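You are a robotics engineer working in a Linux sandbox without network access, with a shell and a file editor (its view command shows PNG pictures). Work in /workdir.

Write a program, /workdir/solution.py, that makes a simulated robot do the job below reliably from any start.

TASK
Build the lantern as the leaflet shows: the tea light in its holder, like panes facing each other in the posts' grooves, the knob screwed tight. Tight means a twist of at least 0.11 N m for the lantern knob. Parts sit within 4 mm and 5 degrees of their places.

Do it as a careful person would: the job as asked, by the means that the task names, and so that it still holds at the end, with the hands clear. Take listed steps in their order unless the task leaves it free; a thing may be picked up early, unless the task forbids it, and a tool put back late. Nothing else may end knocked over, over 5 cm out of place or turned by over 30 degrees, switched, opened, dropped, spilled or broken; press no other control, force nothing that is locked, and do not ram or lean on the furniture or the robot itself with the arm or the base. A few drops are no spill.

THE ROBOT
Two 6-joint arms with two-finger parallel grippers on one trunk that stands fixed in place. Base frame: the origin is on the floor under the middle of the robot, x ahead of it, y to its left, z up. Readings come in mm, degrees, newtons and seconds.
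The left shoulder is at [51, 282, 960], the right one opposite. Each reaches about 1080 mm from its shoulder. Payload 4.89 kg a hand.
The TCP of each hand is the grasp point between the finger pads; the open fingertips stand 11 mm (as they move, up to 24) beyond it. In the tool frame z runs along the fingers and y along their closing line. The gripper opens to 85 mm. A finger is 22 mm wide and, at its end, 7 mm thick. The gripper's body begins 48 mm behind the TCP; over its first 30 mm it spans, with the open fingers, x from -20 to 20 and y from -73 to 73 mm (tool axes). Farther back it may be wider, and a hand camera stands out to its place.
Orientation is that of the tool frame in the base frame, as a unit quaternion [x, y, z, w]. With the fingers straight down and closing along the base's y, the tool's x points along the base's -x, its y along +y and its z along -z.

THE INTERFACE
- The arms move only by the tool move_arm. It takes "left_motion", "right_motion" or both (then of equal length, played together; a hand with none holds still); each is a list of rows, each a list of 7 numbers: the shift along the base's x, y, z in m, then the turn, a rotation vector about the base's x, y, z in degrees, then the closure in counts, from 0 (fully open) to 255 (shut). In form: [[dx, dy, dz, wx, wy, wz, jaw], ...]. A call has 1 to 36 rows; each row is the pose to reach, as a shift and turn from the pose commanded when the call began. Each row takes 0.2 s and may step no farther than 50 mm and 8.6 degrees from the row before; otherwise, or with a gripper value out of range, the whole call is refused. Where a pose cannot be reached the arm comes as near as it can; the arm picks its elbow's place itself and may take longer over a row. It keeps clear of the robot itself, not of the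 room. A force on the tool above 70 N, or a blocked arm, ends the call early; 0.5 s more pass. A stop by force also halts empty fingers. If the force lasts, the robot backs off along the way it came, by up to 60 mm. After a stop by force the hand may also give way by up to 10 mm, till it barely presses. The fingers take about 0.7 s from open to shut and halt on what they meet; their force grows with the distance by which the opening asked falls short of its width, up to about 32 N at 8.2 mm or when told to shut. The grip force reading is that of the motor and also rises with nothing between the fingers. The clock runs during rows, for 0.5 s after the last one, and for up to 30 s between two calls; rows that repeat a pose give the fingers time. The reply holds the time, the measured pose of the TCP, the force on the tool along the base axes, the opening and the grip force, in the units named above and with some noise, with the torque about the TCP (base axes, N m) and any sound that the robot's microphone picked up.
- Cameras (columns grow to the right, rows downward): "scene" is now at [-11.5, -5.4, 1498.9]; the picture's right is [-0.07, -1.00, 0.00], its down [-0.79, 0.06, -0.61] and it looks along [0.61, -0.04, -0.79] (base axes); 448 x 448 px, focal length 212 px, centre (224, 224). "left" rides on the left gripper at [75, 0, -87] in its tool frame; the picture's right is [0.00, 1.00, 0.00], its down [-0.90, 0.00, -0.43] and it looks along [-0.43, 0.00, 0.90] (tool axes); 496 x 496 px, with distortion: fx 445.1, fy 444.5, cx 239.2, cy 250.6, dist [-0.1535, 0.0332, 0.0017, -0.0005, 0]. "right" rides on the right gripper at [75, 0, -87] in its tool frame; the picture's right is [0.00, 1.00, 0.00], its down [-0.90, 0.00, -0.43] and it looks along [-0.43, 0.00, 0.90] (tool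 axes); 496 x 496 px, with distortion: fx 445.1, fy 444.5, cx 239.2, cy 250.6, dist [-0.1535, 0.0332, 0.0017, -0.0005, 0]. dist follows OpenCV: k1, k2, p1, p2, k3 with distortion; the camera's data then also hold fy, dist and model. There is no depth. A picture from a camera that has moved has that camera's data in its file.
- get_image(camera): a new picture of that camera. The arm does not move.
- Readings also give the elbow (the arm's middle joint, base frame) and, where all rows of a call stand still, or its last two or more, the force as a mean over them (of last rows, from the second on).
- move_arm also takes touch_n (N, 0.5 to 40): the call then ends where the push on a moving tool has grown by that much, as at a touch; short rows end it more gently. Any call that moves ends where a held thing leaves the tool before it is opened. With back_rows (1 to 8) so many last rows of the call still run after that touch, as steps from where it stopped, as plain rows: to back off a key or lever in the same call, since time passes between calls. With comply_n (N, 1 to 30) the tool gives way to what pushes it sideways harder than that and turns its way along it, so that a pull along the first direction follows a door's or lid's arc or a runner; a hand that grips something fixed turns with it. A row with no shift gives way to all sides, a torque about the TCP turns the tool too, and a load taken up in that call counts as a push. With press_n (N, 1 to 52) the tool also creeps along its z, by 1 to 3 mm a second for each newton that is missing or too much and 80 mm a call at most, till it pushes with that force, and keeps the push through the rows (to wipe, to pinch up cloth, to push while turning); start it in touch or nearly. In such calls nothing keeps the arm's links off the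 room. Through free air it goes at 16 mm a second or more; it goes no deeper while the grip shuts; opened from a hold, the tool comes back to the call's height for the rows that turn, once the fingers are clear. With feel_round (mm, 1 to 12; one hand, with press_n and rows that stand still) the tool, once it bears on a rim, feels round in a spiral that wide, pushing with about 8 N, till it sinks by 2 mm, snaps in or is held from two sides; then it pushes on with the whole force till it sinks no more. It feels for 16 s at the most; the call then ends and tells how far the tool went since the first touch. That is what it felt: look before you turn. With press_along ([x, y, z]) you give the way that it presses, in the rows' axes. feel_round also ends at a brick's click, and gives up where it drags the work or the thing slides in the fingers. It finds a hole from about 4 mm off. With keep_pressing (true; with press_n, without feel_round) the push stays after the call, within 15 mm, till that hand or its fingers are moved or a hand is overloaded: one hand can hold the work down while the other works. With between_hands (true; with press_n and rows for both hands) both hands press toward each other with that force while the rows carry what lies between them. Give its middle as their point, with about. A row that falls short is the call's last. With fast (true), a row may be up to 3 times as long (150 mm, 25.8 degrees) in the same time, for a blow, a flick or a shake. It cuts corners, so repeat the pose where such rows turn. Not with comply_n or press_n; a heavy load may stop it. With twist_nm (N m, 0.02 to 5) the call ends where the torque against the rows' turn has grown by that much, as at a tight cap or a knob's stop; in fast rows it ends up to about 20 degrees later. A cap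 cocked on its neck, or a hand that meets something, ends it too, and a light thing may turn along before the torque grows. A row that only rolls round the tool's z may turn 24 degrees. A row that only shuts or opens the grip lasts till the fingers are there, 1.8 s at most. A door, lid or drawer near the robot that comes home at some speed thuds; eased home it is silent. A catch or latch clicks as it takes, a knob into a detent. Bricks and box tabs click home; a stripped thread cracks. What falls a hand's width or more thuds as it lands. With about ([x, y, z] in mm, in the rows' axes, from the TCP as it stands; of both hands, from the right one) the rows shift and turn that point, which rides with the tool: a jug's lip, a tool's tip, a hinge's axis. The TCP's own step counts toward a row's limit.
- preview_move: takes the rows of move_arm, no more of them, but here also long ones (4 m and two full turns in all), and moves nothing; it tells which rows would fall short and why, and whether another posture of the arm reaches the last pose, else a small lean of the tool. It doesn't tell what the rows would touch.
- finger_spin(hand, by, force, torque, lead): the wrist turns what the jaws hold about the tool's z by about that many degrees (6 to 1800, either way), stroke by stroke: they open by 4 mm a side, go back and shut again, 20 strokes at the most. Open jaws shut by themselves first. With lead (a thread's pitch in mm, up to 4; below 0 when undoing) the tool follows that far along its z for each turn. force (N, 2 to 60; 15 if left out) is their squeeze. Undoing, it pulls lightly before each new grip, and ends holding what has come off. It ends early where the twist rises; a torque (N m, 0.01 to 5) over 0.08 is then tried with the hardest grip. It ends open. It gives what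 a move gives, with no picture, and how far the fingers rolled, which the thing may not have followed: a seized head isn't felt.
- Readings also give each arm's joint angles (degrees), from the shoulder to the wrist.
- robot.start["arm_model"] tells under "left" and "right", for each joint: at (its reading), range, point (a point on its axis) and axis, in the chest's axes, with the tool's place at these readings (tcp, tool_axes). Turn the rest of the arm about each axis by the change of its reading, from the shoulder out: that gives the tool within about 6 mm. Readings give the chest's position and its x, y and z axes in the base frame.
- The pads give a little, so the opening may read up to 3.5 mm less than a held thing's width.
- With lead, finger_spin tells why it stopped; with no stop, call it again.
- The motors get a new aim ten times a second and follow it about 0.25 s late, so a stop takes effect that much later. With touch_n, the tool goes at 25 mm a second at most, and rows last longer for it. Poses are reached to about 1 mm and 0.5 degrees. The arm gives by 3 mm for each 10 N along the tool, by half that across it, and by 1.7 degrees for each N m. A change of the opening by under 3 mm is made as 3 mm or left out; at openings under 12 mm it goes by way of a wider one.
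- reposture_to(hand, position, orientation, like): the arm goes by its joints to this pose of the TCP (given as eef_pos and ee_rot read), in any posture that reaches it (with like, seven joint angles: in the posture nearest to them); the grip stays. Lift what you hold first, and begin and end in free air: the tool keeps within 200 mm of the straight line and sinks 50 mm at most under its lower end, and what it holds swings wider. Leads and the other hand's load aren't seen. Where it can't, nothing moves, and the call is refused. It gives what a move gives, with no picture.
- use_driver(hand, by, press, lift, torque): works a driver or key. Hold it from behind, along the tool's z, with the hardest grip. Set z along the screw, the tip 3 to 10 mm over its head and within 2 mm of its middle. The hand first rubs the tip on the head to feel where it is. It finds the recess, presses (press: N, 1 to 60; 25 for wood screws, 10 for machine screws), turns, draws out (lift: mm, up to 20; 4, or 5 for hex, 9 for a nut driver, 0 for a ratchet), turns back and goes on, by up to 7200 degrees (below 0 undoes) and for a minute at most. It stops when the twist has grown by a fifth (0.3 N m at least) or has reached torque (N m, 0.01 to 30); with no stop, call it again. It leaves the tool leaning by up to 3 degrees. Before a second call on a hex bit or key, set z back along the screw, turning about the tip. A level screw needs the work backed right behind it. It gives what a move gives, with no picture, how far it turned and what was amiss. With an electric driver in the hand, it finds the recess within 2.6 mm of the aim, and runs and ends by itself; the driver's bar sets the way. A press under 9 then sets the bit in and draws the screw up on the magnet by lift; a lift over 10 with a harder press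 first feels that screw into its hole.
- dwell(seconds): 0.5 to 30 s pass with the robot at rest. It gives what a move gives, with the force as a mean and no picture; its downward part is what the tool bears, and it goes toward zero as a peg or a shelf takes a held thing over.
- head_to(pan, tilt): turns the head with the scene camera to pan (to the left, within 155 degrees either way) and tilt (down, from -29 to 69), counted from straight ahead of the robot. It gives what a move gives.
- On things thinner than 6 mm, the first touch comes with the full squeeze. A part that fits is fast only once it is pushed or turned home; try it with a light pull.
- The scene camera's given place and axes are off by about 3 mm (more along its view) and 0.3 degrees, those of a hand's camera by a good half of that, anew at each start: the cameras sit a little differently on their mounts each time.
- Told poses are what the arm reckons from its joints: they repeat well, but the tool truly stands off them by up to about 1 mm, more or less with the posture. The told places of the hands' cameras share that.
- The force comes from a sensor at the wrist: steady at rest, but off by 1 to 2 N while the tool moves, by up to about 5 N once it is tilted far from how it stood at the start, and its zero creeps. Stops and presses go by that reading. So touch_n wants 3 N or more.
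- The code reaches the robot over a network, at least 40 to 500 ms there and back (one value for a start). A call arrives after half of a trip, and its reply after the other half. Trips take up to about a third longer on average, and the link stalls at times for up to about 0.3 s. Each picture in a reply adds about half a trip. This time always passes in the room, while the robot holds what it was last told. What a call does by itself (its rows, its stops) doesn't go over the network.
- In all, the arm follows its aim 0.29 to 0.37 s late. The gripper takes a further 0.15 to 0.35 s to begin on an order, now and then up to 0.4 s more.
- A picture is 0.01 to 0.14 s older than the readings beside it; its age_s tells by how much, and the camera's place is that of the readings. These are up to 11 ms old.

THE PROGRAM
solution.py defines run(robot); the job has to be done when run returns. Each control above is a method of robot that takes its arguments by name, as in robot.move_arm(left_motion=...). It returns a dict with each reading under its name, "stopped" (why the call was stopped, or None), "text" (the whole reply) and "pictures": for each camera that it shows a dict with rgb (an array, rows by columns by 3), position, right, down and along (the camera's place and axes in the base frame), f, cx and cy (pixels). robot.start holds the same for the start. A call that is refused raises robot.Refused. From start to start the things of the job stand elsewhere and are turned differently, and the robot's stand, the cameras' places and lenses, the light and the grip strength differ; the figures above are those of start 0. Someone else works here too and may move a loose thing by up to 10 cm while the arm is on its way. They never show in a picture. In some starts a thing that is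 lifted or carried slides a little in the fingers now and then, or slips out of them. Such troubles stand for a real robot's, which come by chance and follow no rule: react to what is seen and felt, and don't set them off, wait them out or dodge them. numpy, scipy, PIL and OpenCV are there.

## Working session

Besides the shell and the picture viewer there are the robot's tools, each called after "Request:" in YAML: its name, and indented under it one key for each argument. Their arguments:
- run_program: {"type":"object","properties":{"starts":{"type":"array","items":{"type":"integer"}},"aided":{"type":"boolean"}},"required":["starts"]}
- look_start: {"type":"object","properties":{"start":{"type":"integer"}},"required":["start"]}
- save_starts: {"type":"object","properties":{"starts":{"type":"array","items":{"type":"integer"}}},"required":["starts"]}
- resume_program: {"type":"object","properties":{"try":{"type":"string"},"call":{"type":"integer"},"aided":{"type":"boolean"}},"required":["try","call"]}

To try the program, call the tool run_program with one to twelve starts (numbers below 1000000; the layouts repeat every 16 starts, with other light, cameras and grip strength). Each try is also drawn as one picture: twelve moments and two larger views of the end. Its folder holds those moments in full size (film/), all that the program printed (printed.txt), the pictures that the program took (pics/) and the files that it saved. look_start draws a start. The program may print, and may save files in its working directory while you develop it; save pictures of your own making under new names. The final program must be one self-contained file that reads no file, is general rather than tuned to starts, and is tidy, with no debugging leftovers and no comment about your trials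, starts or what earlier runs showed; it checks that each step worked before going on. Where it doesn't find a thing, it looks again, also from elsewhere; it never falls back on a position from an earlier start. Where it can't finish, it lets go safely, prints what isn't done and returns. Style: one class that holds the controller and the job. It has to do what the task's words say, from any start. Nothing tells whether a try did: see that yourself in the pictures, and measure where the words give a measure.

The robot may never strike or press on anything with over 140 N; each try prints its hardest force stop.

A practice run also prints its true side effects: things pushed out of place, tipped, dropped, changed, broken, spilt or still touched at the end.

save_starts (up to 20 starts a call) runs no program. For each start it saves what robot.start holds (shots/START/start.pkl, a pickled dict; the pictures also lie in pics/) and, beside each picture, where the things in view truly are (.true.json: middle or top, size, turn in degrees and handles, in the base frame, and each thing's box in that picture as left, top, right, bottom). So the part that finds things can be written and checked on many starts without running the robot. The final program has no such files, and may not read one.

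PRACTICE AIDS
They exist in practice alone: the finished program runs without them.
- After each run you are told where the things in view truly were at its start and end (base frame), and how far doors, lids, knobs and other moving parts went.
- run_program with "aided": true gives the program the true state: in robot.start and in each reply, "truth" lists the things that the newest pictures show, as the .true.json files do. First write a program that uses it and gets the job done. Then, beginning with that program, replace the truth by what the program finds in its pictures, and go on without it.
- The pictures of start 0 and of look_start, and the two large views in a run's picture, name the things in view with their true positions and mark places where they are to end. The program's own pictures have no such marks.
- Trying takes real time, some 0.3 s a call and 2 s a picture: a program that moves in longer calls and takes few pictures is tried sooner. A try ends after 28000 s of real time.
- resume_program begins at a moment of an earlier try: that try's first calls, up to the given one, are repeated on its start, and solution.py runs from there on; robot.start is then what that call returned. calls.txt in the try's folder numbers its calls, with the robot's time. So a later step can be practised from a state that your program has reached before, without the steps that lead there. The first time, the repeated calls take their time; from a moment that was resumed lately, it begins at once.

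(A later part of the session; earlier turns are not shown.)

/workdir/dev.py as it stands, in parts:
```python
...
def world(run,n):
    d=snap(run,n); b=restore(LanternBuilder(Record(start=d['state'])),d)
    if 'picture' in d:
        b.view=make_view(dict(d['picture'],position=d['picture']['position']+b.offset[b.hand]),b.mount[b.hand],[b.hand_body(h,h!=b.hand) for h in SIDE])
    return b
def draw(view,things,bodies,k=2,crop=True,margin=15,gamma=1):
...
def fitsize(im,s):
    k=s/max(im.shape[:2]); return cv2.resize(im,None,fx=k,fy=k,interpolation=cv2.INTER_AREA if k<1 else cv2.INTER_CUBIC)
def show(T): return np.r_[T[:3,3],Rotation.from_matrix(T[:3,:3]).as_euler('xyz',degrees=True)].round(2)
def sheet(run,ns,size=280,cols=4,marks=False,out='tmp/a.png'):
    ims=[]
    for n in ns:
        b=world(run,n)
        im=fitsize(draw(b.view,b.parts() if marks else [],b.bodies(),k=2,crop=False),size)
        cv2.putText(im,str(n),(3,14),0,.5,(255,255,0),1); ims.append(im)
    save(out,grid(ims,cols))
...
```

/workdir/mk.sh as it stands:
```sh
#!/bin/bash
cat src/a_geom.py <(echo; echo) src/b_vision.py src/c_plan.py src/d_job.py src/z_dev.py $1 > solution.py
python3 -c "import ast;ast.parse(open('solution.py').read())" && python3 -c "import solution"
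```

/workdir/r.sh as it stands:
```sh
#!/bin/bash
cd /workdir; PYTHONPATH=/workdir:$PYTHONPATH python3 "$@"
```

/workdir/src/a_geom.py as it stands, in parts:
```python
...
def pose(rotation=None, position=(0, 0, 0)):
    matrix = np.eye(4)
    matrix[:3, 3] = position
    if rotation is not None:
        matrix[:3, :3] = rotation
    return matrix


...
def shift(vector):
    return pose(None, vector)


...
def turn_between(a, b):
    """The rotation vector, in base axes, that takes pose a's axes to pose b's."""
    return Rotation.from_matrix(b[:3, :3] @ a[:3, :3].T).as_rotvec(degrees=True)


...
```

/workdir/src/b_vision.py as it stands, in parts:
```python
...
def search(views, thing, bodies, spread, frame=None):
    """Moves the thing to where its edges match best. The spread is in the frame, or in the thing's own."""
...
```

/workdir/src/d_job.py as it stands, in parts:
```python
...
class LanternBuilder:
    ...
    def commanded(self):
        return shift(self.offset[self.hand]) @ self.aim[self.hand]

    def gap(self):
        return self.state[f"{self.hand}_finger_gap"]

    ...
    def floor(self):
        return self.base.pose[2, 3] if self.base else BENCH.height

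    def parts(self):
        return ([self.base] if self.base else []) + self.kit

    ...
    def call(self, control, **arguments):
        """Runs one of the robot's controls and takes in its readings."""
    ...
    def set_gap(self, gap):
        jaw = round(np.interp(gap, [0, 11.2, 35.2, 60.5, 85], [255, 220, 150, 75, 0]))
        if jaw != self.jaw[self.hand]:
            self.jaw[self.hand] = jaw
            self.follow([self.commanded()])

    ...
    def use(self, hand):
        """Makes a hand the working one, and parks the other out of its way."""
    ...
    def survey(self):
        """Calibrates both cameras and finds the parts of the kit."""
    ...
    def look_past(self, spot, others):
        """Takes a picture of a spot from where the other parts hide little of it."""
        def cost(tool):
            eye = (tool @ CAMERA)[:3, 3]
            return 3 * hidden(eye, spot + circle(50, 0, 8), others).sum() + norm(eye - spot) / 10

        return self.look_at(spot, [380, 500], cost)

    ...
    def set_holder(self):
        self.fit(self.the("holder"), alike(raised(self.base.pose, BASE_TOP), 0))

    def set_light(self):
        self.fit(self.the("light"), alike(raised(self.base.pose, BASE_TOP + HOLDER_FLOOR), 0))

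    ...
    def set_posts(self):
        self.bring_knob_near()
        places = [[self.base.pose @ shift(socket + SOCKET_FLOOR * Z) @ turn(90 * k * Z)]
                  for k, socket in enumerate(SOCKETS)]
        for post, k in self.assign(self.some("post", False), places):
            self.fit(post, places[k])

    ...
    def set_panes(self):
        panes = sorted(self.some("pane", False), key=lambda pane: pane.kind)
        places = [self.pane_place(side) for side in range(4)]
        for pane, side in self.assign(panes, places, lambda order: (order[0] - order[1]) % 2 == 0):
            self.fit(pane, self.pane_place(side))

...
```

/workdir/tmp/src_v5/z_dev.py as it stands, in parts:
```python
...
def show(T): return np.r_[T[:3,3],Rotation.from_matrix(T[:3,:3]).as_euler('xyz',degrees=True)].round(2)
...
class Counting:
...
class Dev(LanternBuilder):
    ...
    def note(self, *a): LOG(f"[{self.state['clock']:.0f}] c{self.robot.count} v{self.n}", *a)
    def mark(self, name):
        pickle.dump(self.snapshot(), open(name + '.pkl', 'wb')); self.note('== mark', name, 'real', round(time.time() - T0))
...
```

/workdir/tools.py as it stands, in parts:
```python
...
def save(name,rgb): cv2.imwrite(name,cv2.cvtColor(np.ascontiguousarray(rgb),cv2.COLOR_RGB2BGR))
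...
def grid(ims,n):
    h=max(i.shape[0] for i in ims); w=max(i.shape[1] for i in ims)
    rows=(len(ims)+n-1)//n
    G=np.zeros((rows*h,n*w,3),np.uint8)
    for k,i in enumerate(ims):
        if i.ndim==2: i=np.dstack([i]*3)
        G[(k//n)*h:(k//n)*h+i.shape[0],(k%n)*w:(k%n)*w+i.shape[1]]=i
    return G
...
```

```bash
cd /workdir && cat > tmp/q22.py <<'E'
from dev import *
import re
rows=[]
for f in sorted(glob.glob('runs/0[12]*/log.txt')):
    L=open(f).read().split('\n')
    for i,l in enumerate(L):
        if 'MISHAP' in l and 'slipped' in l:
            plan=[x for x in L[:i] if ' plan ' in x][-1]; gap=[x for x in L[:i] if ' gap ' in x][-1]
            kind=re.search(r'plan (.*?) (left|right)',plan).group(1)
            nums=lambda s:np.array(re.findall(r'-?\d+\.?\d*',s),float)
            g=nums(gap.split('[')[-1]); m=nums(l.split('[')[-1]); c0=int(re.search(r'c(\d+)',gap).group(1)); c1=int(re.search(r' c(\d+)',l).group(1))
            t0=nums(gap)[0]; t1=nums(l)[0]
            row=re.search(r'row (\d+)',' '.join(L[i-3:i]))
            nxt=[x for x in L[i:] if 'FOUND' in x or 'placed' in x or 'mark end' in x][:1]
            print(f.split('/')[1],kind,'dc',c1-c0,'row',row and row.group(1),'dt',t1-t0,'hand moved',(m-g).round(0),(nxt[0].split(' ',3)[3][:110] if nxt else None))
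E
./r.sh tmp/q22.py
```

```text
014_start56 knob dc 0 row 5 dt 0.0 hand moved [0. 0. 0.] FOUND knob [932.66 -82.2  769.02  -0.44   0.29  -0.  ] moved [  0.22  -4.27 -33.96]
015_start64 post dc 1 row 13 dt 4.0 hand moved [  80. -200.  126.] == mark end real 555
015_start65 frame dc 1 row 4 dt 2.0 hand moved [  0.  -0. 127.] FOUND frame [ 754.96 -455.73  769.32   -0.66    0.33   -0.73] moved [  -0.99   -0.26 -161.44]
015_start75 roof dc 1 row 4 dt 2.0 hand moved [ -0.  -0. 134.] FOUND roof [ 924.63 -398.03  765.02    3.16    6.4    27.16] moved [  27.69    1.07 -172.79]
017_start81 roof dc 0 row 5 dt 0.0 hand moved [0. 0. 0.] FOUND roof [ 924.97 -454.95  768.05   -0.08    0.08   -0.36] moved [  0.22  -0.02 -34.54]
017_start81 knob dc 1 row 5 dt 2.0 hand moved [-20.  -2. 143.] FOUND knob [ 968.46 -350.87  763.37   -0.37   -0.33    0.  ] moved [  12.52    0.08 -182.07]
017_start82 post dc 1 row 13 dt 4.0 hand moved [  72. -102.  125.] FOUND post [ 759.8    32.61  768.13    0.11    0.03 -132.23] moved [ -16.48   24.7  -160.  ]
017_start83 knob dc 1 row 5 dt 2.0 hand moved [-50. -87.  45.] FOUND knob [ 830.71 -141.59  769.41    0.27    0.17   -0.  ] moved [ 44.67  73.85 -79.78]
017_start88 post dc 1 row 14 dt 3.0 hand moved [  18. -265.   18.] FOUND post [751.   -85.07 768.93  -0.04  -0.13 -88.26] moved [-28.18  19.96  -7.13]
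018_start91 holder dc 1 row 7 dt 2.0 hand moved [ 64. 135.  22.] placed holder 0.97 [-0.26 -0.58 -0.02  0.06 -0.13  0.93]
018_start91 light dc 0 row 5 dt 0.0 hand moved [0. 0. 0.] FOUND light [626.34 -47.91 768.93  -1.02   0.59  -0.  ] moved [  1.33  -1.34 -34.68]
020_start92 post dc 1 row 6 dt 2.0 hand moved [ -3.  -4. 131.] FOUND post [ 680.69   39.93  777.32 -117.99  -89.84  -71.13] moved [-245.05   98.01 -159.67]
022_start92 post dc 1 row 11 dt 3.0 hand moved [  79. -200.   46.] FOUND post [713.5   17.97 768.48  -0.03   0.09 137.33] moved [-21.38  53.77 -80.29]
023_start89 knob dc 1 row 6 dt 2.0 hand moved [-106.  -76.   53.] FOUND knob [770.76 -74.3  776.03 -14.7   81.4  -15.62] moved [ 68.65  45.41 -82.83]
026_start131 holder dc 1 row 1 dt 1.0 hand moved [-0.  0.  7.] FOUND holder [714.17 -41.37 769.92  -0.18  -1.06   0.01] moved [ -0.69  -0.8  -40.81]
026_start131 holder dc 8 row 1 dt 15.0 hand moved [  16. -110.    7.] placed holder 0.9 [ 0.58  0.09  0.22  0.15  0.45 -0.03]
026_start133 roof dc 0 row 5 dt 0.0 hand moved [0. 0. 0.] FOUND roof [ 773.22 -354.63  770.48   -0.07    0.14   -0.23] moved [ -2.5    0.42 -33.77]
026_start137 blue pane dc 0 row 5 dt 0.0 hand moved [0. 0. 0.] FOUND blue pane [714.92 149.7  769.15  -0.95   0.08  89.65] moved [  0.1    1.53 -34.87]
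027_start136 red pane dc 1 row 1 dt 1.0 hand moved [-2. -1.  8.] FOUND red pane [863.63  49.83 769.07   1.44   0.16  89.48] moved [  0.54   0.55 -42.79]
027_start147 roof dc 1 row 4 dt 2.0 hand moved [-12.  -0. 109.] FOUND roof [ 936.16 -402.3   763.15    4.42    4.     48.49] moved [  19.25    7.16 -145.81]
027_start152 blue pane dc 1 row 5 dt 2.0 hand moved [-11. -18. 134.] == mark end real 1085
028_start152 red pane dc 1 row 11 dt 3.0 hand moved [ -62. -244.  134.] FOUND red pane [732.08  21.53 775.05  -3.23   8.51  88.31] moved [ -71.56   81.11 -163.17]
028_start164 holder dc 1 row 6 dt 2.0 hand moved [ 58. 119.  45.] FOUND holder [637.19 -94.68 769.15   2.16  -1.04  -0.01] moved [-34.73 -77.99 -79.94]
028_start168 red pane dc 2 row 4 dt 6.0 hand moved [ -36. -263.  135.] FOUND red pane [987.21 -21.15 779.51  -2.51   4.23 150.99] moved [ 159.26   49.54 -158.37]
028_start169 knob dc 0 row 5 dt 0.0 hand moved [0. 0. 0.] FOUND knob [ 813.48 -105.84  769.47    0.64   -0.16   -0.  ] moved [  0.41   1.47 -34.4 ]
028_start170 post dc 1 row 14 dt 3.0 hand moved [  84. -183.  125.] FOUND post [ 768.71  120.07  768.85    0.01    0.   -139.94] moved [ -18.82   36.4  -159.79]
028_start173 post dc 1 row 5 dt 2.0 hand moved [  6.  -8. 124.] FOUND post [ 507.28  405.13  818.8  -113.91    0.39   -1.93] moved [-203.16  147.02 -109.18]
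```

```bash
cd /workdir && cat > tmp/q23.py <<'E'
from dev import *
ims=[]
for run,ns in (('028_start152',(122,123,124,125)),('028_start168',(111,112,113,114)),('028_start173',(56,57,63,64))):
    for n in ns:
        b=world(run,n); im=fitsize(draw(b.view,[],[],k=2,crop=False),330); cv2.putText(im,f'{run[-3:]} {n}',(3,14),0,.5,(255,255,0),1); ims.append(im)
save('tmp/a.png',grid(ims,4))
E
./r.sh tmp/q23.py
```

```text
(no output)
```

View /workdir/tmp/a.png

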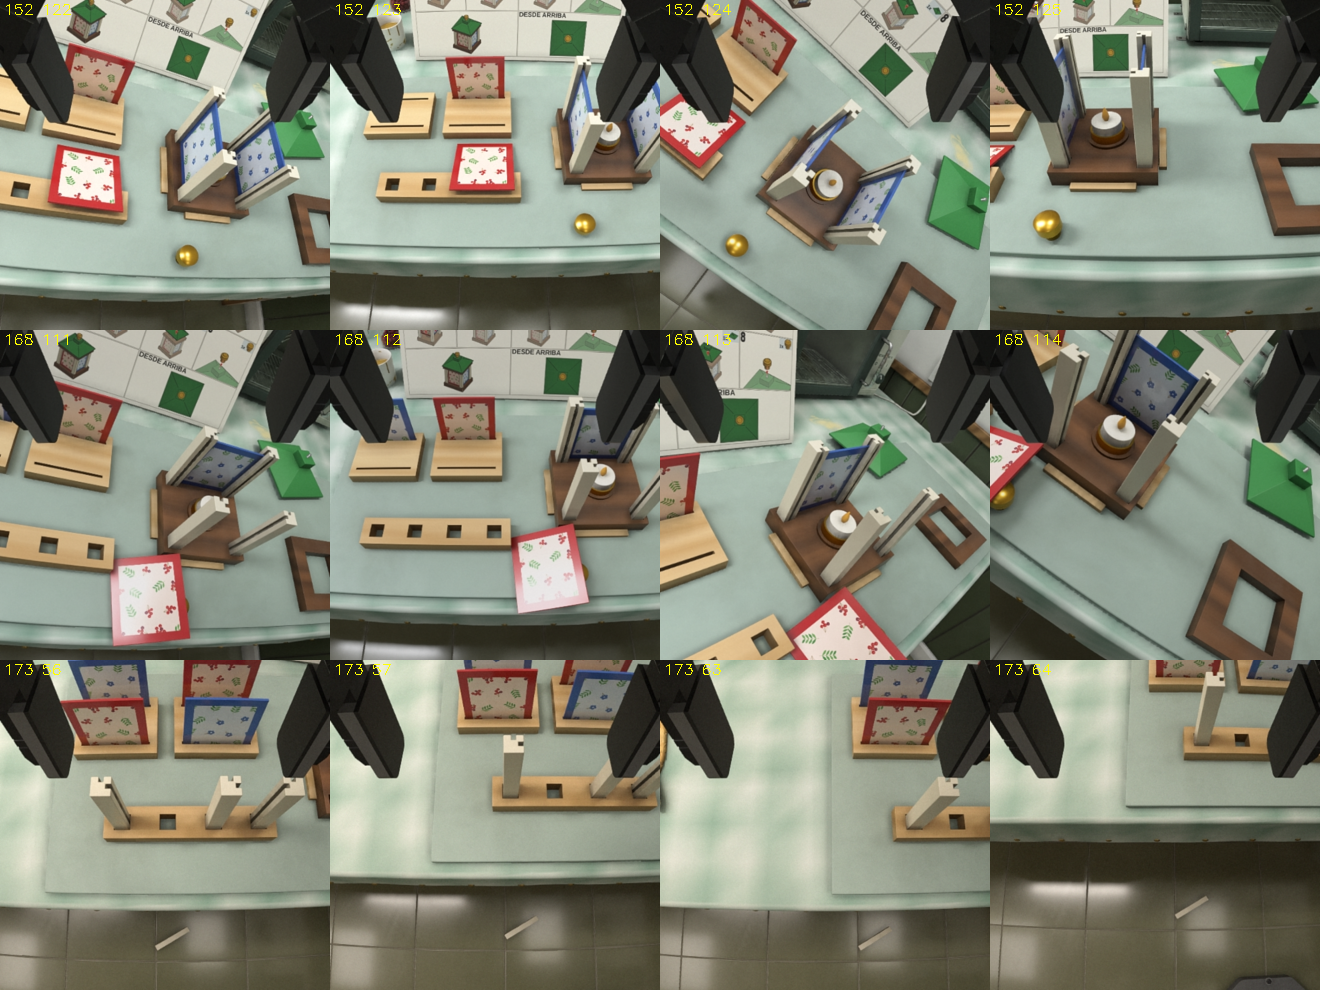

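```bash
cd /workdir && cat > e12.py <<'E'
class Loser(Dev):
    lose = None
    def follow(self, path, **options):
        if self.lose is not None and self.held and len(path) > 9 and not options:
            k = int(self.lose.integers(2, min(len(path), 19))); self.lose = None
            hand = self.hand; aim = self.aim[hand]
            stretch = [shift(-self.offset[hand]) @ t for t in path[:k + 3]]
            rows = [[*(t[:3, 3] - aim[:3, 3]) / 1000, *turn_between(aim, t), 255 if i < k else 205] for i, t in enumerate(stretch)]
            self.call(self.robot.move_arm, **{f"{hand}_motion": np.array(rows).tolist()}); self.aim[hand] = stretch[-1]
            self.jaw[hand] = 205; held = self.held; self.held = None
            self.follow([self.commanded()] * 5); self.set_gap(0); self.held = held
            self.note('DROPPED', held.kind, 'row', k, 'of', len(path), show(path[k] @ self.grip))
            raise RuntimeError('a part slipped out of the fingers (test)')
        return super().follow(path, **options)
class Sampler(Loser):
    def find_again(self, thing):
        self.use(self.hand); others = [o for o in self.parts() if o is not thing]
        last = np.r_[thing.pose[:2, 3], self.floor()]
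        for spot in last + np.array([(0, 0, 0), (-40, 70, 0), (40, -70, 0), (-60, 0, 0)]): self.look_past(spot, others)
        self.note('SAMPLE', thing.kind, self.kit.index(thing))
        raise KeyError
    def fit(self, thing, targets):
        if 'pane' not in thing.kind: return super().fit(thing, targets)
        self.lose = self.rng
        try: super().fit(thing, targets)
        except (KeyError, RuntimeError): self.kit = [t for t in self.kit if t is not thing]
def run(robot):
    b = Sampler(Counting(robot)); b.rng = np.random.default_rng(int(np.asarray(robot.start['pictures']['scene']['rgb']).sum()))
    b.survey(); b.set_holder(); b.set_light(); b.set_posts(); b.set_panes(); b.mark('end')
E
sed -i 's/self.kit.index(thing)/[t is thing for t in self.kit].index(True)/' e12.py; ./mk.sh e12.py
```

```text
(no output)
```

Request:
run_program:
  starts: [16,17,18,20,22,25,27,28]

```text
start 16: the program ran to its end; ended at 613 s after 334 calls; force stops 0; side effects: none; picture: runs/029_start16/film.png
truly, at the start (base frame, mm): tea light holder middle [766.0, 12.0, 776.0], turned -65.0 degrees; battery tea light middle [745.0, -235.0, 790.0], turned -90.0 degrees; lantern post middle [655.0, 55.0, 836.0], turned 0.0 degrees; lantern post middle [655.0, 110.0, 836.0], turned -90.0 degrees; lantern post middle [655.0, 165.0, 836.0], turned -180.0 degrees; lantern post middle [655.0, 220.0, 836.0], turned -90.0 degrees; berry pane middle [766.0, 235.0, 821.0], turned -90.0 degrees; blue flower pane middle [766.0, 100.0, 821.0], turned -90.0 degrees; berry pane middle [826.0, 100.0, 821.0], turned -90.0 degrees; blue flower pane middle [826.0, 235.0, 821.0], turned -90.0 degrees; lantern top frame middle [657.0, -355.0, 777.0], turned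 -90.0 degrees; lantern roof middle [906.0, -303.0, 802.0], turned -30.0 degrees; lantern knob middle [851.0, -164.0, 783.0], turned -115.0 degrees; lantern base middle [730.0, -100.0, 783.0], turned -90.0 degrees; lantern work board middle [735.0, -100.0, 775.0], turned -90.0 degrees
truly, at the end (base frame, mm): tea light holder middle [730.0, -100.0, 800.0], turned -124.0 degrees; battery tea light middle [730.0, -100.0, 817.0], turned -90.0 degrees; lantern post middle [680.0, -150.0, 842.0], turned 0.0 degrees; lantern post middle [780.0, -50.0, 842.0], turned -180.0 degrees; lantern post middle [780.0, -150.0, 842.0], turned 90.0 degrees; lantern post middle [680.0, -50.0, 842.0], turned -90.0 degrees; berry pane middle [704.0, 145.0, 791.0], turned -68.0 degrees; blue flower pane middle [889.0, -89.0, 770.0], turned -28.0 degrees; berry pane middle [611.0, -21.0, 770.0], turned 157.0 degrees; blue flower pane middle [874.0, 384.0, 761.0], turned 71.0 degrees; lantern top frame middle [657.0, -355.0, 777.0], turned -90.0 degrees; lantern roof middle [907.0, -303.0, 802.0], turned -30.0 degrees; lantern work board middle [735.0, -100.0, 775.0], turned -90.0 degrees; lantern base middle [730.0, -100.0, 783.0], turned -90.0 degrees; lantern leaflet middle [1050.0, 24.0, 893.0], turned -91.0 degrees
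truly, parts that move: drying box door turns from 0 (shut) to 110 (open) degrees: 0 at the start, 0 to 0 on the way, 0 at the end
Starting on the blue pane again: a part slipped out of the fingers (test).
Starting on the blue pane again: the blue pane is not where it was.
Starting on the blue pane again: the blue pane is not where it was.
Starting on the red pane again: a part slipped out of the fingers (test).
Starting on the red pane again: a part slipped out of the fingers (test).
Starting on the blue pane again: a part slipped out of the fingers (test).

start 17: the program ran to its end; ended at 643 s after 297 calls; force stops 0; side effects: lantern pane0 on the floor; picture: runs/029_start17/film.png
truly, at the start (base frame, mm): tea light holder middle [765.0, -335.0, 776.0], turned -90.0 degrees; battery tea light middle [845.0, -335.0, 790.0], turned -90.0 degrees; lantern post middle [755.0, -45.0, 836.0], turned 0.0 degrees; lantern post middle [755.0, 10.0, 836.0], turned -90.0 degrees; lantern post middle [755.0, 65.0, 836.0], turned 180.0 degrees; lantern post middle [755.0, 120.0, 836.0], turned -90.0 degrees; berry pane middle [866.0, 135.0, 821.0], turned -90.0 degrees; blue flower pane middle [866.0, 0.0, 821.0], turned -90.0 degrees; berry pane middle [926.0, 0.0, 821.0], turned -90.0 degrees; blue flower pane middle [926.0, 135.0, 821.0], turned -90.0 degrees; lantern top frame middle [757.0, -455.0, 777.0], turned -90.0 degrees; lantern roof middle [925.0, -455.0, 803.0], turned -90.0 degrees; lantern knob middle [975.0, -349.0, 783.0], turned -122.0 degrees; lantern base middle [830.0, -200.0, 783.0], turned -90.0 degrees; lantern work board middle [835.0, -200.0, 775.0], turned -90.0 degrees
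truly, at the end (base frame, mm): tea light holder middle [830.0, -200.0, 800.0], turned -90.0 degrees; battery tea light middle [829.0, -200.0, 817.0], turned -90.0 degrees; lantern post middle [780.0, -254.0, 843.0], turned 0.0 degrees; lantern post middle [779.0, -150.0, 842.0], turned -90.0 degrees; lantern post middle [880.0, -251.0, 842.0], turned 90.0 degrees; lantern post middle [882.0, -154.0, 843.0], turned -180.0 degrees; berry pane middle [337.0, -18.0, 1.0], turned 42.0 degrees; blue flower pane middle [835.0, -100.0, 799.0], turned 180.0 degrees; berry pane middle [926.0, 0.0, 821.0], turned -90.0 degrees; blue flower pane middle [789.0, -185.0, 867.0], turned -93.0 degrees; lantern top frame middle [757.0, -455.0, 777.0], turned -90.0 degrees; lantern roof middle [925.0, -455.0, 803.0], turned -90.0 degrees; lantern knob middle [975.0, -349.0, 783.0], turned -122.0 degrees; lantern base middle [830.0, -201.0, 783.0], turned -90.0 degrees; lantern work board middle [835.0, -200.0, 775.0], turned -90.0 degrees
truly, parts that move: drying box door turns from 0 (shut) to 110 (open) degrees: 0 at the start, 0 to 0 on the way, 0 at the end
Starting on the blue pane again: a part slipped out of the fingers (test).
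Starting on the red pane again: a part slipped out of the fingers (test).
Starting on the blue pane again: a part slipped out of the fingers (test).

start 18: the program ran to its end; ended at 693 s after 337 calls; force stops 0; side effects: none; picture: runs/029_start18/film.png
truly, at the start (base frame, mm): tea light holder middle [715.0, -235.0, 776.0], turned -90.0 degrees; battery tea light middle [795.0, -235.0, 790.0], turned -90.0 degrees; lantern post middle [705.0, 55.0, 836.0], turned 0.0 degrees; lantern post middle [705.0, 110.0, 836.0], turned -90.0 degrees; lantern post middle [705.0, 165.0, 836.0], turned 180.0 degrees; lantern post middle [705.0, 220.0, 836.0], turned -90.0 degrees; berry pane middle [816.0, 235.0, 821.0], turned -90.0 degrees; blue flower pane middle [816.0, 100.0, 821.0], turned -90.0 degrees; berry pane middle [876.0, 100.0, 821.0], turned -90.0 degrees; blue flower pane middle [876.0, 235.0, 821.0], turned -90.0 degrees; lantern top frame middle [707.0, -355.0, 777.0], turned -90.0 degrees; lantern roof middle [875.0, -355.0, 803.0], turned -90.0 degrees; lantern knob middle [924.0, -196.0, 783.0], turned 143.0 degrees; lantern base middle [780.0, -100.0, 783.0], turned -90.0 degrees; lantern work board middle [785.0, -100.0, 775.0], turned -90.0 degrees; 34 mm flat brush middle [828.0, 602.0, 774.0], turned -155.0 degrees
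truly, at the end (base frame, mm): tea light holder middle [780.0, -100.0, 800.0], turned -90.0 degrees; battery tea light middle [780.0, -101.0, 817.0], turned -90.0 degrees; lantern post middle [730.0, -150.0, 842.0], turned 0.0 degrees; lantern post middle [830.0, -47.0, 843.0], turned 180.0 degrees; lantern post middle [830.0, -153.0, 843.0], turned 90.0 degrees; lantern post middle [730.0, -50.0, 842.0], turned -90.0 degrees; berry pane middle [739.0, 400.0, 761.0], turned 103.0 degrees; blue flower pane middle [832.0, -106.0, 928.0], turned -101.0 degrees; berry pane middle [939.0, 100.0, 775.0], turned -90.0 degrees; blue flower pane middle [730.0, -99.0, 845.0], turned -90.0 degrees; lantern top frame middle [707.0, -355.0, 777.0], turned -90.0 degrees; lantern roof middle [875.0, -355.0, 803.0], turned -90.0 degrees; lantern knob middle [924.0, -196.0, 783.0], turned 143.0 degrees; lantern base middle [780.0, -100.0, 783.0], turned -90.0 degrees; lantern work board middle [785.0, -100.0, 775.0], turned -90.0 degrees; lantern leaflet middle [1092.0, 37.0, 893.0], turned -92.0 degrees
truly, parts that move: drying box door turns from 0 (shut) to 110 (open) degrees: 0 at the start, 0 to 0 on the way, 0 at the end
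Starting on the blue pane again: a part slipped out of the fingers (test).
Starting on the blue pane again: the blue pane is not where it was.
Starting on the red pane again: a part slipped out of the fingers (test).
Starting on the red pane again: a part slipped out of the fingers (test).
Starting on the blue pane again: a part slipped out of the fingers (test).
Starting on the blue pane again: the fingers missed the blue pane.

start 20: the program ran to its end; ended at 629 s after 309 calls; force stops 0; side effects: none; picture: runs/029_start20/film.png
truly, at the start (base frame, mm): tea light holder middle [615.0, -135.0, 776.0], turned -90.0 degrees; battery tea light middle [544.0, 86.0, 790.0], turned -80.0 degrees; lantern post middle [605.0, 155.0, 836.0], turned 0.0 degrees; lantern post middle [605.0, 210.0, 836.0], turned -90.0 degrees; lantern post middle [605.0, 265.0, 836.0], turned 180.0 degrees; lantern post middle [605.0, 320.0, 836.0], turned -90.0 degrees; berry pane middle [716.0, 335.0, 821.0], turned -90.0 degrees; blue flower pane middle [716.0, 200.0, 821.0], turned -90.0 degrees; berry pane middle [776.0, 200.0, 821.0], turned -90.0 degrees; blue flower pane middle [776.0, 335.0, 821.0], turned -90.0 degrees; lantern top frame middle [607.0, -255.0, 777.0], turned -90.0 degrees; lantern roof middle [850.0, -322.0, 803.0], turned 83.0 degrees; lantern knob middle [886.0, -145.0, 774.0], turned -61.0 degrees; lantern base middle [680.0, 0.0, 783.0], turned -90.0 degrees; lantern work board middle [685.0, 0.0, 775.0], turned -90.0 degrees
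truly, at the end (base frame, mm): tea light holder middle [680.0, 0.0, 800.0], turned -90.0 degrees; battery tea light middle [679.0, 0.0, 817.0], turned -79.0 degrees; lantern post middle [630.0, -51.0, 842.0], turned 0.0 degrees; lantern post middle [733.0, 47.0, 843.0], turned -180.0 degrees; lantern post middle [730.0, -50.0, 842.0], turned 90.0 degrees; lantern post middle [627.0, 49.0, 843.0], turned -90.0 degrees; berry pane middle [839.0, 160.0, 775.0], turned 90.0 degrees; blue flower pane middle [679.0, 76.0, 807.0], turned 172.0 degrees; berry pane middle [716.0, 100.0, 804.0], turned 0.0 degrees; blue flower pane middle [701.0, 258.0, 788.0], turned -91.0 degrees; lantern top frame middle [607.0, -255.0, 777.0], turned -90.0 degrees; lantern roof middle [850.0, -322.0, 803.0], turned 83.0 degrees; lantern work board middle [685.0, 0.0, 775.0], turned -90.0 degrees; lantern base middle [680.0, 0.0, 783.0], turned -90.0 degrees; lantern leaflet middle [993.0, 137.0, 893.0], turned -89.0 degrees
truly, parts that move: drying box door turns from 0 (shut) to 110 (open) degrees: 0 at the start, 0 to 0 on the way, 0 at the end
Starting on the blue pane again: a part slipped out of the fingers (test).
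Starting on the red pane again: a part slipped out of the fingers (test).
Starting on the red pane again: a part slipped out of the fingers (test).
Starting on the blue pane again: a part slipped out of the fingers (test).

start 22: the program crashed; ended at 319 s after 180 calls; force stops 0; side effects: none; picture: runs/029_start22/film.png
truly, at the start (base frame, mm): tea light holder middle [715.0, -235.0, 776.0], turned -90.0 degrees; battery tea light middle [795.0, -235.0, 790.0], turned -90.0 degrees; lantern post middle [705.0, 55.0, 836.0], turned 0.0 degrees; lantern post middle [705.0, 110.0, 836.0], turned -90.0 degrees; lantern post middle [705.0, 165.0, 836.0], turned 180.0 degrees; lantern post middle [705.0, 220.0, 836.0], turned -90.0 degrees; berry pane middle [816.0, 235.0, 821.0], turned -90.0 degrees; blue flower pane middle [816.0, 100.0, 821.0], turned -90.0 degrees; berry pane middle [876.0, 100.0, 821.0], turned -90.0 degrees; blue flower pane middle [876.0, 235.0, 821.0], turned -90.0 degrees; lantern top frame middle [707.0, -355.0, 777.0], turned -90.0 degrees; lantern roof middle [958.0, -422.0, 802.0], turned 98.0 degrees; lantern knob middle [976.0, -246.0, 774.0], turned -112.0 degrees; lantern base middle [780.0, -100.0, 783.0], turned -90.0 degrees; lantern work board middle [785.0, -100.0, 775.0], turned -90.0 degrees; 34 mm flat brush middle [828.0, 602.0, 774.0], turned -155.0 degrees
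truly, at the end (base frame, mm): tea light holder middle [779.0, -100.0, 800.0], turned -90.0 degrees; battery tea light middle [779.0, -100.0, 817.0], turned -90.0 degrees; lantern post middle [705.0, 55.0, 836.0], turned 0.0 degrees; lantern post middle [829.0, -50.0, 842.0], turned 179.0 degrees; lantern post middle [830.0, -150.0, 842.0], turned 90.0 degrees; lantern post middle [705.0, 220.0, 836.0], turned -90.0 degrees; berry pane middle [816.0, 235.0, 821.0], turned -90.0 degrees; blue flower pane middle [816.0, 100.0, 821.0], turned -90.0 degrees; berry pane middle [876.0, 100.0, 821.0], turned -90.0 degrees; blue flower pane middle [876.0, 235.0, 821.0], turned -90.0 degrees; lantern top frame middle [707.0, -355.0, 777.0], turned -90.0 degrees; lantern roof middle [959.0, -422.0, 802.0], turned 98.0 degrees; lantern knob middle [976.0, -246.0, 774.0], turned -112.0 degrees; lantern work board middle [785.0, -100.0, 775.0], turned -90.0 degrees; lantern base middle [780.0, -100.0, 783.0], turned -90.0 degrees
truly, parts that move: drying box door turns from 0 (shut) to 110 (open) degrees: 0 at the start, 0 to 0 on the way, 0 at the end
Starting on the post again: a part slipped out of the fingers.
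Traceback (most recent call last):
  File "solution.py", line 1629, in run
    b.survey(); b.set_holder(); b.set_light(); b.set_posts(); b.set_panes(); b.mark('end')
                                               ~~~~~~~~~~~^^
  File "solution.py", line 1587, in step
    def step(self): getattr(LanternBuilder, name)(self); self.mark(name)
                    ~~~~~~~~~~~~~~~~~~~~~~~~~~~~~^^^^^^
  File "solution.py", line 1428, in set_posts
    self.fit(post, places[k])
    ~~~~~~~~^^^^^^^^^^^^^^^^^
  File "solution.py", line 1623, in fit
    if 'pane' not in thing.kind: return super().fit(thing, targets)
                                        ~~~~~~~~~~~^^^^^^^^^^^^^^^^
  File "solution.py", line 1386, in fit
    self.bring(thing, targets)
    ~~~~~~~~~~^^^^^^^^^^^^^^^^
  File "solution.py", line 1376, in bring
    self.carry(thing, way.plan)
    ~~~~~~~~~~^^^^^^^^^^^^^^^^^
  File "solution.py", line 1347, in carry
    self.locate(thing, plan.target)
    ~~~~~~~~~~~^^^^^^^^^^^^^^^^^^^^
  File "solution.py", line 1579, in locate
    super().locate(thing, target); self.note('placed', thing.kind, round(settle.last, 2), show(inverse(target) @ thing.pose))
    ~~~~~~~~~~~~~~^^^^^^^^^^^^^^^
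  File "solution.py", line 1238, in locate
    self.find_again(thing)
    ~~~~~~~~~~~~~~~^^^^^^^
  File "solution.py", line 1621, in find_again
    raise KeyError
KeyError

start 25: the program ran to its end; ended at 595 s after 313 calls; force stops 0; side effects: none; picture: runs/029_start25/film.png
truly, at the start (base frame, mm): tea light holder middle [660.0, 60.0, 776.0], turned 77.0 degrees; battery tea light middle [695.0, -185.0, 790.0], turned -90.0 degrees; lantern post middle [605.0, 105.0, 836.0], turned 0.0 degrees; lantern post middle [605.0, 160.0, 836.0], turned -90.0 degrees; lantern post middle [605.0, 215.0, 836.0], turned -180.0 degrees; lantern post middle [605.0, 270.0, 836.0], turned -90.0 degrees; berry pane middle [716.0, 285.0, 821.0], turned -90.0 degrees; blue flower pane middle [716.0, 150.0, 821.0], turned -90.0 degrees; berry pane middle [776.0, 150.0, 821.0], turned -90.0 degrees; blue flower pane middle [776.0, 285.0, 821.0], turned -90.0 degrees; lantern top frame middle [607.0, -305.0, 777.0], turned -90.0 degrees; lantern roof middle [869.0, -247.0, 800.0], turned -79.0 degrees; lantern knob middle [799.0, -43.0, 783.0], turned -141.0 degrees; lantern base middle [680.0, -50.0, 783.0], turned -90.0 degrees; 34 mm flat brush middle [728.0, 652.0, 774.0], turned -155.0 degrees; lantern work board middle [685.0, -50.0, 775.0], turned -90.0 degrees
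truly, at the end (base frame, mm): tea light holder middle [680.0, -50.0, 800.0], turned 122.0 degrees; battery tea light middle [680.0, -51.0, 817.0], turned -92.0 degrees; lantern post middle [630.0, -99.0, 842.0], turned 0.0 degrees; lantern post middle [730.0, 0.0, 842.0], turned 180.0 degrees; lantern post middle [730.0, -100.0, 842.0], turned 89.0 degrees; lantern post middle [630.0, 0.0, 842.0], turned -91.0 degrees; berry pane middle [744.0, 123.0, 828.0], turned -90.0 degrees; blue flower pane middle [712.0, 150.0, 821.0], turned -90.0 degrees; berry pane middle [642.0, 132.0, 787.0], turned -171.0 degrees; blue flower pane middle [833.0, 285.0, 776.0], turned -90.0 degrees; lantern top frame middle [607.0, -305.0, 777.0], turned -90.0 degrees; lantern roof middle [869.0, -247.0, 800.0], turned -79.0 degrees; lantern knob middle [799.0, -43.0, 783.0], turned -140.0 degrees; lantern base middle [680.0, -50.0, 783.0], turned -90.0 degrees; lantern work board middle [685.0, -50.0, 775.0], turned -90.0 degrees
truly, parts that move: drying box door turns from 0 (shut) to 110 (open) degrees: 0 at the start, 0 to 0 on the way, 0 at the end
Starting on the red pane again: a part slipped out of the fingers (test).
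Starting on the blue pane again: the fingers met something on their way to the blue pane.
Starting on the blue pane again: a part slipped out of the fingers (test).
Starting on the red pane again: a part slipped out of the fingers (test).

start 27: the program crashed; ended at 176 s after 73 calls; force stops 0; side effects: none; picture: runs/029_start27/film.png
truly, at the start (base frame, mm): tea light holder middle [665.0, -235.0, 776.0], turned -90.0 degrees; battery tea light middle [626.0, -46.0, 790.0], turned -64.0 degrees; lantern post middle [655.0, 55.0, 836.0], turned 0.0 degrees; lantern post middle [655.0, 110.0, 836.0], turned -90.0 degrees; lantern post middle [655.0, 165.0, 836.0], turned 180.0 degrees; lantern post middle [655.0, 220.0, 836.0], turned -90.0 degrees; berry pane middle [766.0, 235.0, 821.0], turned -90.0 degrees; blue flower pane middle [766.0, 100.0, 821.0], turned -90.0 degrees; berry pane middle [826.0, 100.0, 821.0], turned -90.0 degrees; blue flower pane middle [826.0, 235.0, 821.0], turned -90.0 degrees; lantern top frame middle [657.0, -355.0, 777.0], turned -90.0 degrees; lantern roof middle [897.0, -400.0, 803.0], turned -157.0 degrees; lantern knob middle [894.0, -92.0, 783.0], turned 131.0 degrees; lantern base middle [730.0, -100.0, 783.0], turned -90.0 degrees; lantern work board middle [735.0, -100.0, 775.0], turned -90.0 degrees; drying box door middle [1101.0, -376.0, 887.0], turned to 0.0 degrees (shut 0.0, open 110.0)
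truly, at the end (base frame, mm): tea light holder middle [673.0, -235.0, 776.0], turned -89.0 degrees; battery tea light middle [626.0, -46.0, 790.0], turned -64.0 degrees; lantern post middle [655.0, 55.0, 836.0], turned 0.0 degrees; lantern post middle [655.0, 110.0, 836.0], turned -90.0 degrees; lantern post middle [655.0, 165.0, 836.0], turned 180.0 degrees; lantern post middle [655.0, 220.0, 836.0], turned -90.0 degrees; berry pane middle [766.0, 235.0, 821.0], turned -90.0 degrees; blue flower pane middle [766.0, 100.0, 821.0], turned -90.0 degrees; berry pane middle [826.0, 100.0, 821.0], turned -90.0 degrees; blue flower pane middle [826.0, 235.0, 821.0], turned -90.0 degrees; lantern top frame middle [657.0, -355.0, 777.0], turned -90.0 degrees; lantern roof middle [897.0, -400.0, 803.0], turned -157.0 degrees; lantern knob middle [894.0, -92.0, 783.0], turned 131.0 degrees; lantern base middle [730.0, -100.0, 783.0], turned -90.0 degrees; lantern work board middle [735.0, -100.0, 775.0], turned -90.0 degrees
truly, parts that move: drying box door turns from 0 (shut) to 110 (open) degrees: 0 at the start, 0 to 0 on the way, 0 at the end
Starting on the holder again: a part slipped out of the fingers.
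Traceback (most recent call last):
  File "solution.py", line 1629, in run
    b.survey(); b.set_holder(); b.set_light(); b.set_posts(); b.set_panes(); b.mark('end')
                ~~~~~~~~~~~~^^
  File "solution.py", line 1587, in step
    def step(self): getattr(LanternBuilder, name)(self); self.mark(name)
                    ~~~~~~~~~~~~~~~~~~~~~~~~~~~~~^^^^^^
  File "solution.py", line 1403, in set_holder
    self.fit(self.the("holder"), alike(raised(self.base.pose, BASE_TOP), 0))
    ~~~~~~~~^^^^^^^^^^^^^^^^^^^^^^^^^^^^^^^^^^^^^^^^^^^^^^^^^^^^^^^^^^^^^^^^
  File "solution.py", line 1623, in fit
    if 'pane' not in thing.kind: return super().fit(thing, targets)
                                        ~~~~~~~~~~~^^^^^^^^^^^^^^^^
  File "solution.py", line 1386, in fit
    self.bring(thing, targets)
    ~~~~~~~~~~^^^^^^^^^^^^^^^^
  File "solution.py", line 1376, in bring
    self.carry(thing, way.plan)
    ~~~~~~~~~~^^^^^^^^^^^^^^^^^
  File "solution.py", line 1347, in carry
    self.locate(thing, plan.target)
    ~~~~~~~~~~~^^^^^^^^^^^^^^^^^^^^
  File "solution.py", line 1579, in locate
    super().locate(thing, target); self.note('placed', thing.kind, round(settle.last, 2), show(inverse(target) @ thing.pose))
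    ~~~~~~~~~~~~~~^^^^^^^^^^^^^^^
  File "solution.py", line 1238, in locate
    self.find_again(thing)
    ~~~~~~~~~~~~~~~^^^^^^^
  File "solution.py", line 1621, in find_again
    raise KeyError
KeyError

start 28: the program crashed; ended at 191 s after 93 calls; force stops 0; side effects: none; picture: runs/029_start28/film.png
truly, at the start (base frame, mm): tea light holder middle [665.0, -235.0, 776.0], turned -90.0 degrees; battery tea light middle [745.0, -235.0, 790.0], turned -90.0 degrees; lantern post middle [655.0, 55.0, 836.0], turned 0.0 degrees; lantern post middle [655.0, 110.0, 836.0], turned -90.0 degrees; lantern post middle [655.0, 165.0, 836.0], turned 180.0 degrees; lantern post middle [655.0, 220.0, 836.0], turned -90.0 degrees; berry pane middle [766.0, 235.0, 821.0], turned -90.0 degrees; blue flower pane middle [766.0, 100.0, 821.0], turned -90.0 degrees; berry pane middle [826.0, 100.0, 821.0], turned -90.0 degrees; blue flower pane middle [826.0, 235.0, 821.0], turned -90.0 degrees; lantern top frame middle [657.0, -355.0, 777.0], turned -90.0 degrees; lantern roof middle [825.0, -355.0, 803.0], turned -90.0 degrees; lantern knob middle [922.0, -235.0, 774.0], turned -112.0 degrees; lantern base middle [730.0, -100.0, 783.0], turned -90.0 degrees; lantern work board middle [735.0, -100.0, 775.0], turned -90.0 degrees
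truly, at the end (base frame, mm): tea light holder middle [730.0, -101.0, 800.0], turned -90.0 degrees; battery tea light middle [801.0, -257.0, 790.0], turned -99.0 degrees; lantern post middle [655.0, 55.0, 836.0], turned 0.0 degrees; lantern post middle [655.0, 110.0, 836.0], turned -90.0 degrees; lantern post middle [655.0, 165.0, 836.0], turned 180.0 degrees; lantern post middle [655.0, 220.0, 836.0], turned -90.0 degrees; berry pane middle [766.0, 235.0, 821.0], turned -90.0 degrees; blue flower pane middle [766.0, 100.0, 821.0], turned -90.0 degrees; berry pane middle [826.0, 100.0, 821.0], turned -90.0 degrees; blue flower pane middle [826.0, 235.0, 821.0], turned -90.0 degrees; lantern top frame middle [657.0, -355.0, 777.0], turned -90.0 degrees; lantern roof middle [825.0, -355.0, 803.0], turned -90.0 degrees; lantern knob middle [922.0, -235.0, 774.0], turned -112.0 degrees; lantern base middle [730.0, -100.0, 783.0], turned -90.0 degrees; lantern work board middle [735.0, -100.0, 775.0], turned -90.0 degrees
truly, parts that move: drying box door turns from 0 (shut) to 110 (open) degrees: 0 at the start, 0 to 0 on the way, 0 at the end
Starting on the light again: the light is not where it was.
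Traceback (most recent call last):
  File "solution.py", line 1629, in run
    b.survey(); b.set_holder(); b.set_light(); b.set_posts(); b.set_panes(); b.mark('end')
                                ~~~~~~~~~~~^^
  File "solution.py", line 1587, in step
    def step(self): getattr(LanternBuilder, name)(self); self.mark(name)
                    ~~~~~~~~~~~~~~~~~~~~~~~~~~~~~^^^^^^
  File "solution.py", line 1406, in set_light
    self.fit(self.the("light"), alike(raised(self.base.pose, BASE_TOP + HOLDER_FLOOR), 0))
    ~~~~~~~~^^^^^^^^^^^^^^^^^^^^^^^^^^^^^^^^^^^^^^^^^^^^^^^^^^^^^^^^^^^^^^^^^^^^^^^^^^^^^^
  File "solution.py", line 1623, in fit
    if 'pane' not in thing.kind: return super().fit(thing, targets)
                                        ~~~~~~~~~~~^^^^^^^^^^^^^^^^
  File "solution.py", line 1386, in fit
    self.bring(thing, targets)
    ~~~~~~~~~~^^^^^^^^^^^^^^^^
  File "solution.py", line 1376, in bring
    self.carry(thing, way.plan)
    ~~~~~~~~~~^^^^^^^^^^^^^^^^^
  File "solution.py", line 1347, in carry
    self.locate(thing, plan.target)
    ~~~~~~~~~~~^^^^^^^^^^^^^^^^^^^^
  File "solution.py", line 1579, in locate
    super().locate(thing, target); self.note('placed', thing.kind, round(settle.last, 2), show(inverse(target) @ thing.pose))
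    ~~~~~~~~~~~~~~^^^^^^^^^^^^^^^
  File "solution.py", line 1238, in locate
    self.find_again(thing)
    ~~~~~~~~~~~~~~~^^^^^^^
  File "solution.py", line 1621, in find_again
    raise KeyError
KeyError
```

```bash
cd /workdir && cat > tmp/q24.py <<'E'
from dev import *
import re
ims=[]
for f in sorted(glob.glob('runs/029*/log.txt')):
    run=f.split('/')[1]; last=None
    for l in open(f):
        if 'DROPPED' in l: last=l
        m=re.search(r'v(\d+) SAMPLE (.*pane) (\d+)',l)
        if m and last:
            n=int(m.group(1)); print(run,n,m.group(2),m.group(3),last.split('pane')[1].strip()); last=None
            b=world(run,n); im=fitsize(draw(b.view,[],[],k=2,crop=False),270); cv2.putText(im,f'{run[-2:]} {n} {m.group(2)[:3]}',(3,14),0,.5,(255,255,0),1); ims.append(im)
save('tmp/a.png',grid(ims,6))
E
./r.sh tmp/q24.py
```

```text
029_start16 100 blue pane 7 row 8 of 10 [780.69 -98.94 937.98   0.     0.    90.49]
029_start16 107 red pane 6 row 17 of 27 [758.56 -52.83 937.96  -0.86  -5.36 147.57]
029_start16 114 red pane 5 row 8 of 25 [756.36 164.68 937.98   0.     0.   112.54]
029_start16 121 blue pane 5 row 4 of 15 [810.63 202.38 937.98   0.     0.    89.99]
029_start17 94 blue pane 7 row 5 of 10 [863.99 -82.84 937.57   0.     0.    90.03]
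029_start17 101 red pane 5 row 18 of 30 [831.23 -22.5  937.72  -1.31 -11.17 144.35]
029_start17 110 blue pane 6 row 12 of 15 [ 795.13 -165.2   937.57   -0.     -0.     90.08]
029_start18 97 blue pane 7 row 7 of 10 [825.07 -61.55 937.76   0.     0.    89.92]
029_start18 104 red pane 6 row 3 of 28 [874.99 100.17 937.76   0.     0.    89.98]
029_start18 111 red pane 5 row 3 of 26 [815.2  234.74 937.76   0.     0.    90.02]
029_start20 94 blue pane 7 row 7 of 11 [725.07  65.04 938.23   0.     0.    90.27]
029_start20 101 red pane 5 row 11 of 18 [694.26  96.51 938.23   0.     0.    35.02]
029_start20 113 blue pane 6 row 5 of 15 [746.22 266.53 938.23   0.     0.    90.29]
029_start25 92 red pane 5 row 6 of 14 [718.04 172.74 937.62   0.     0.    89.81]
029_start25 105 blue pane 6 row 3 of 27 [772.9  283.83 937.62   0.     0.    89.81]
029_start25 114 red pane 5 row 8 of 12 [669.35   7.79 937.62   0.     0.    89.62]
```

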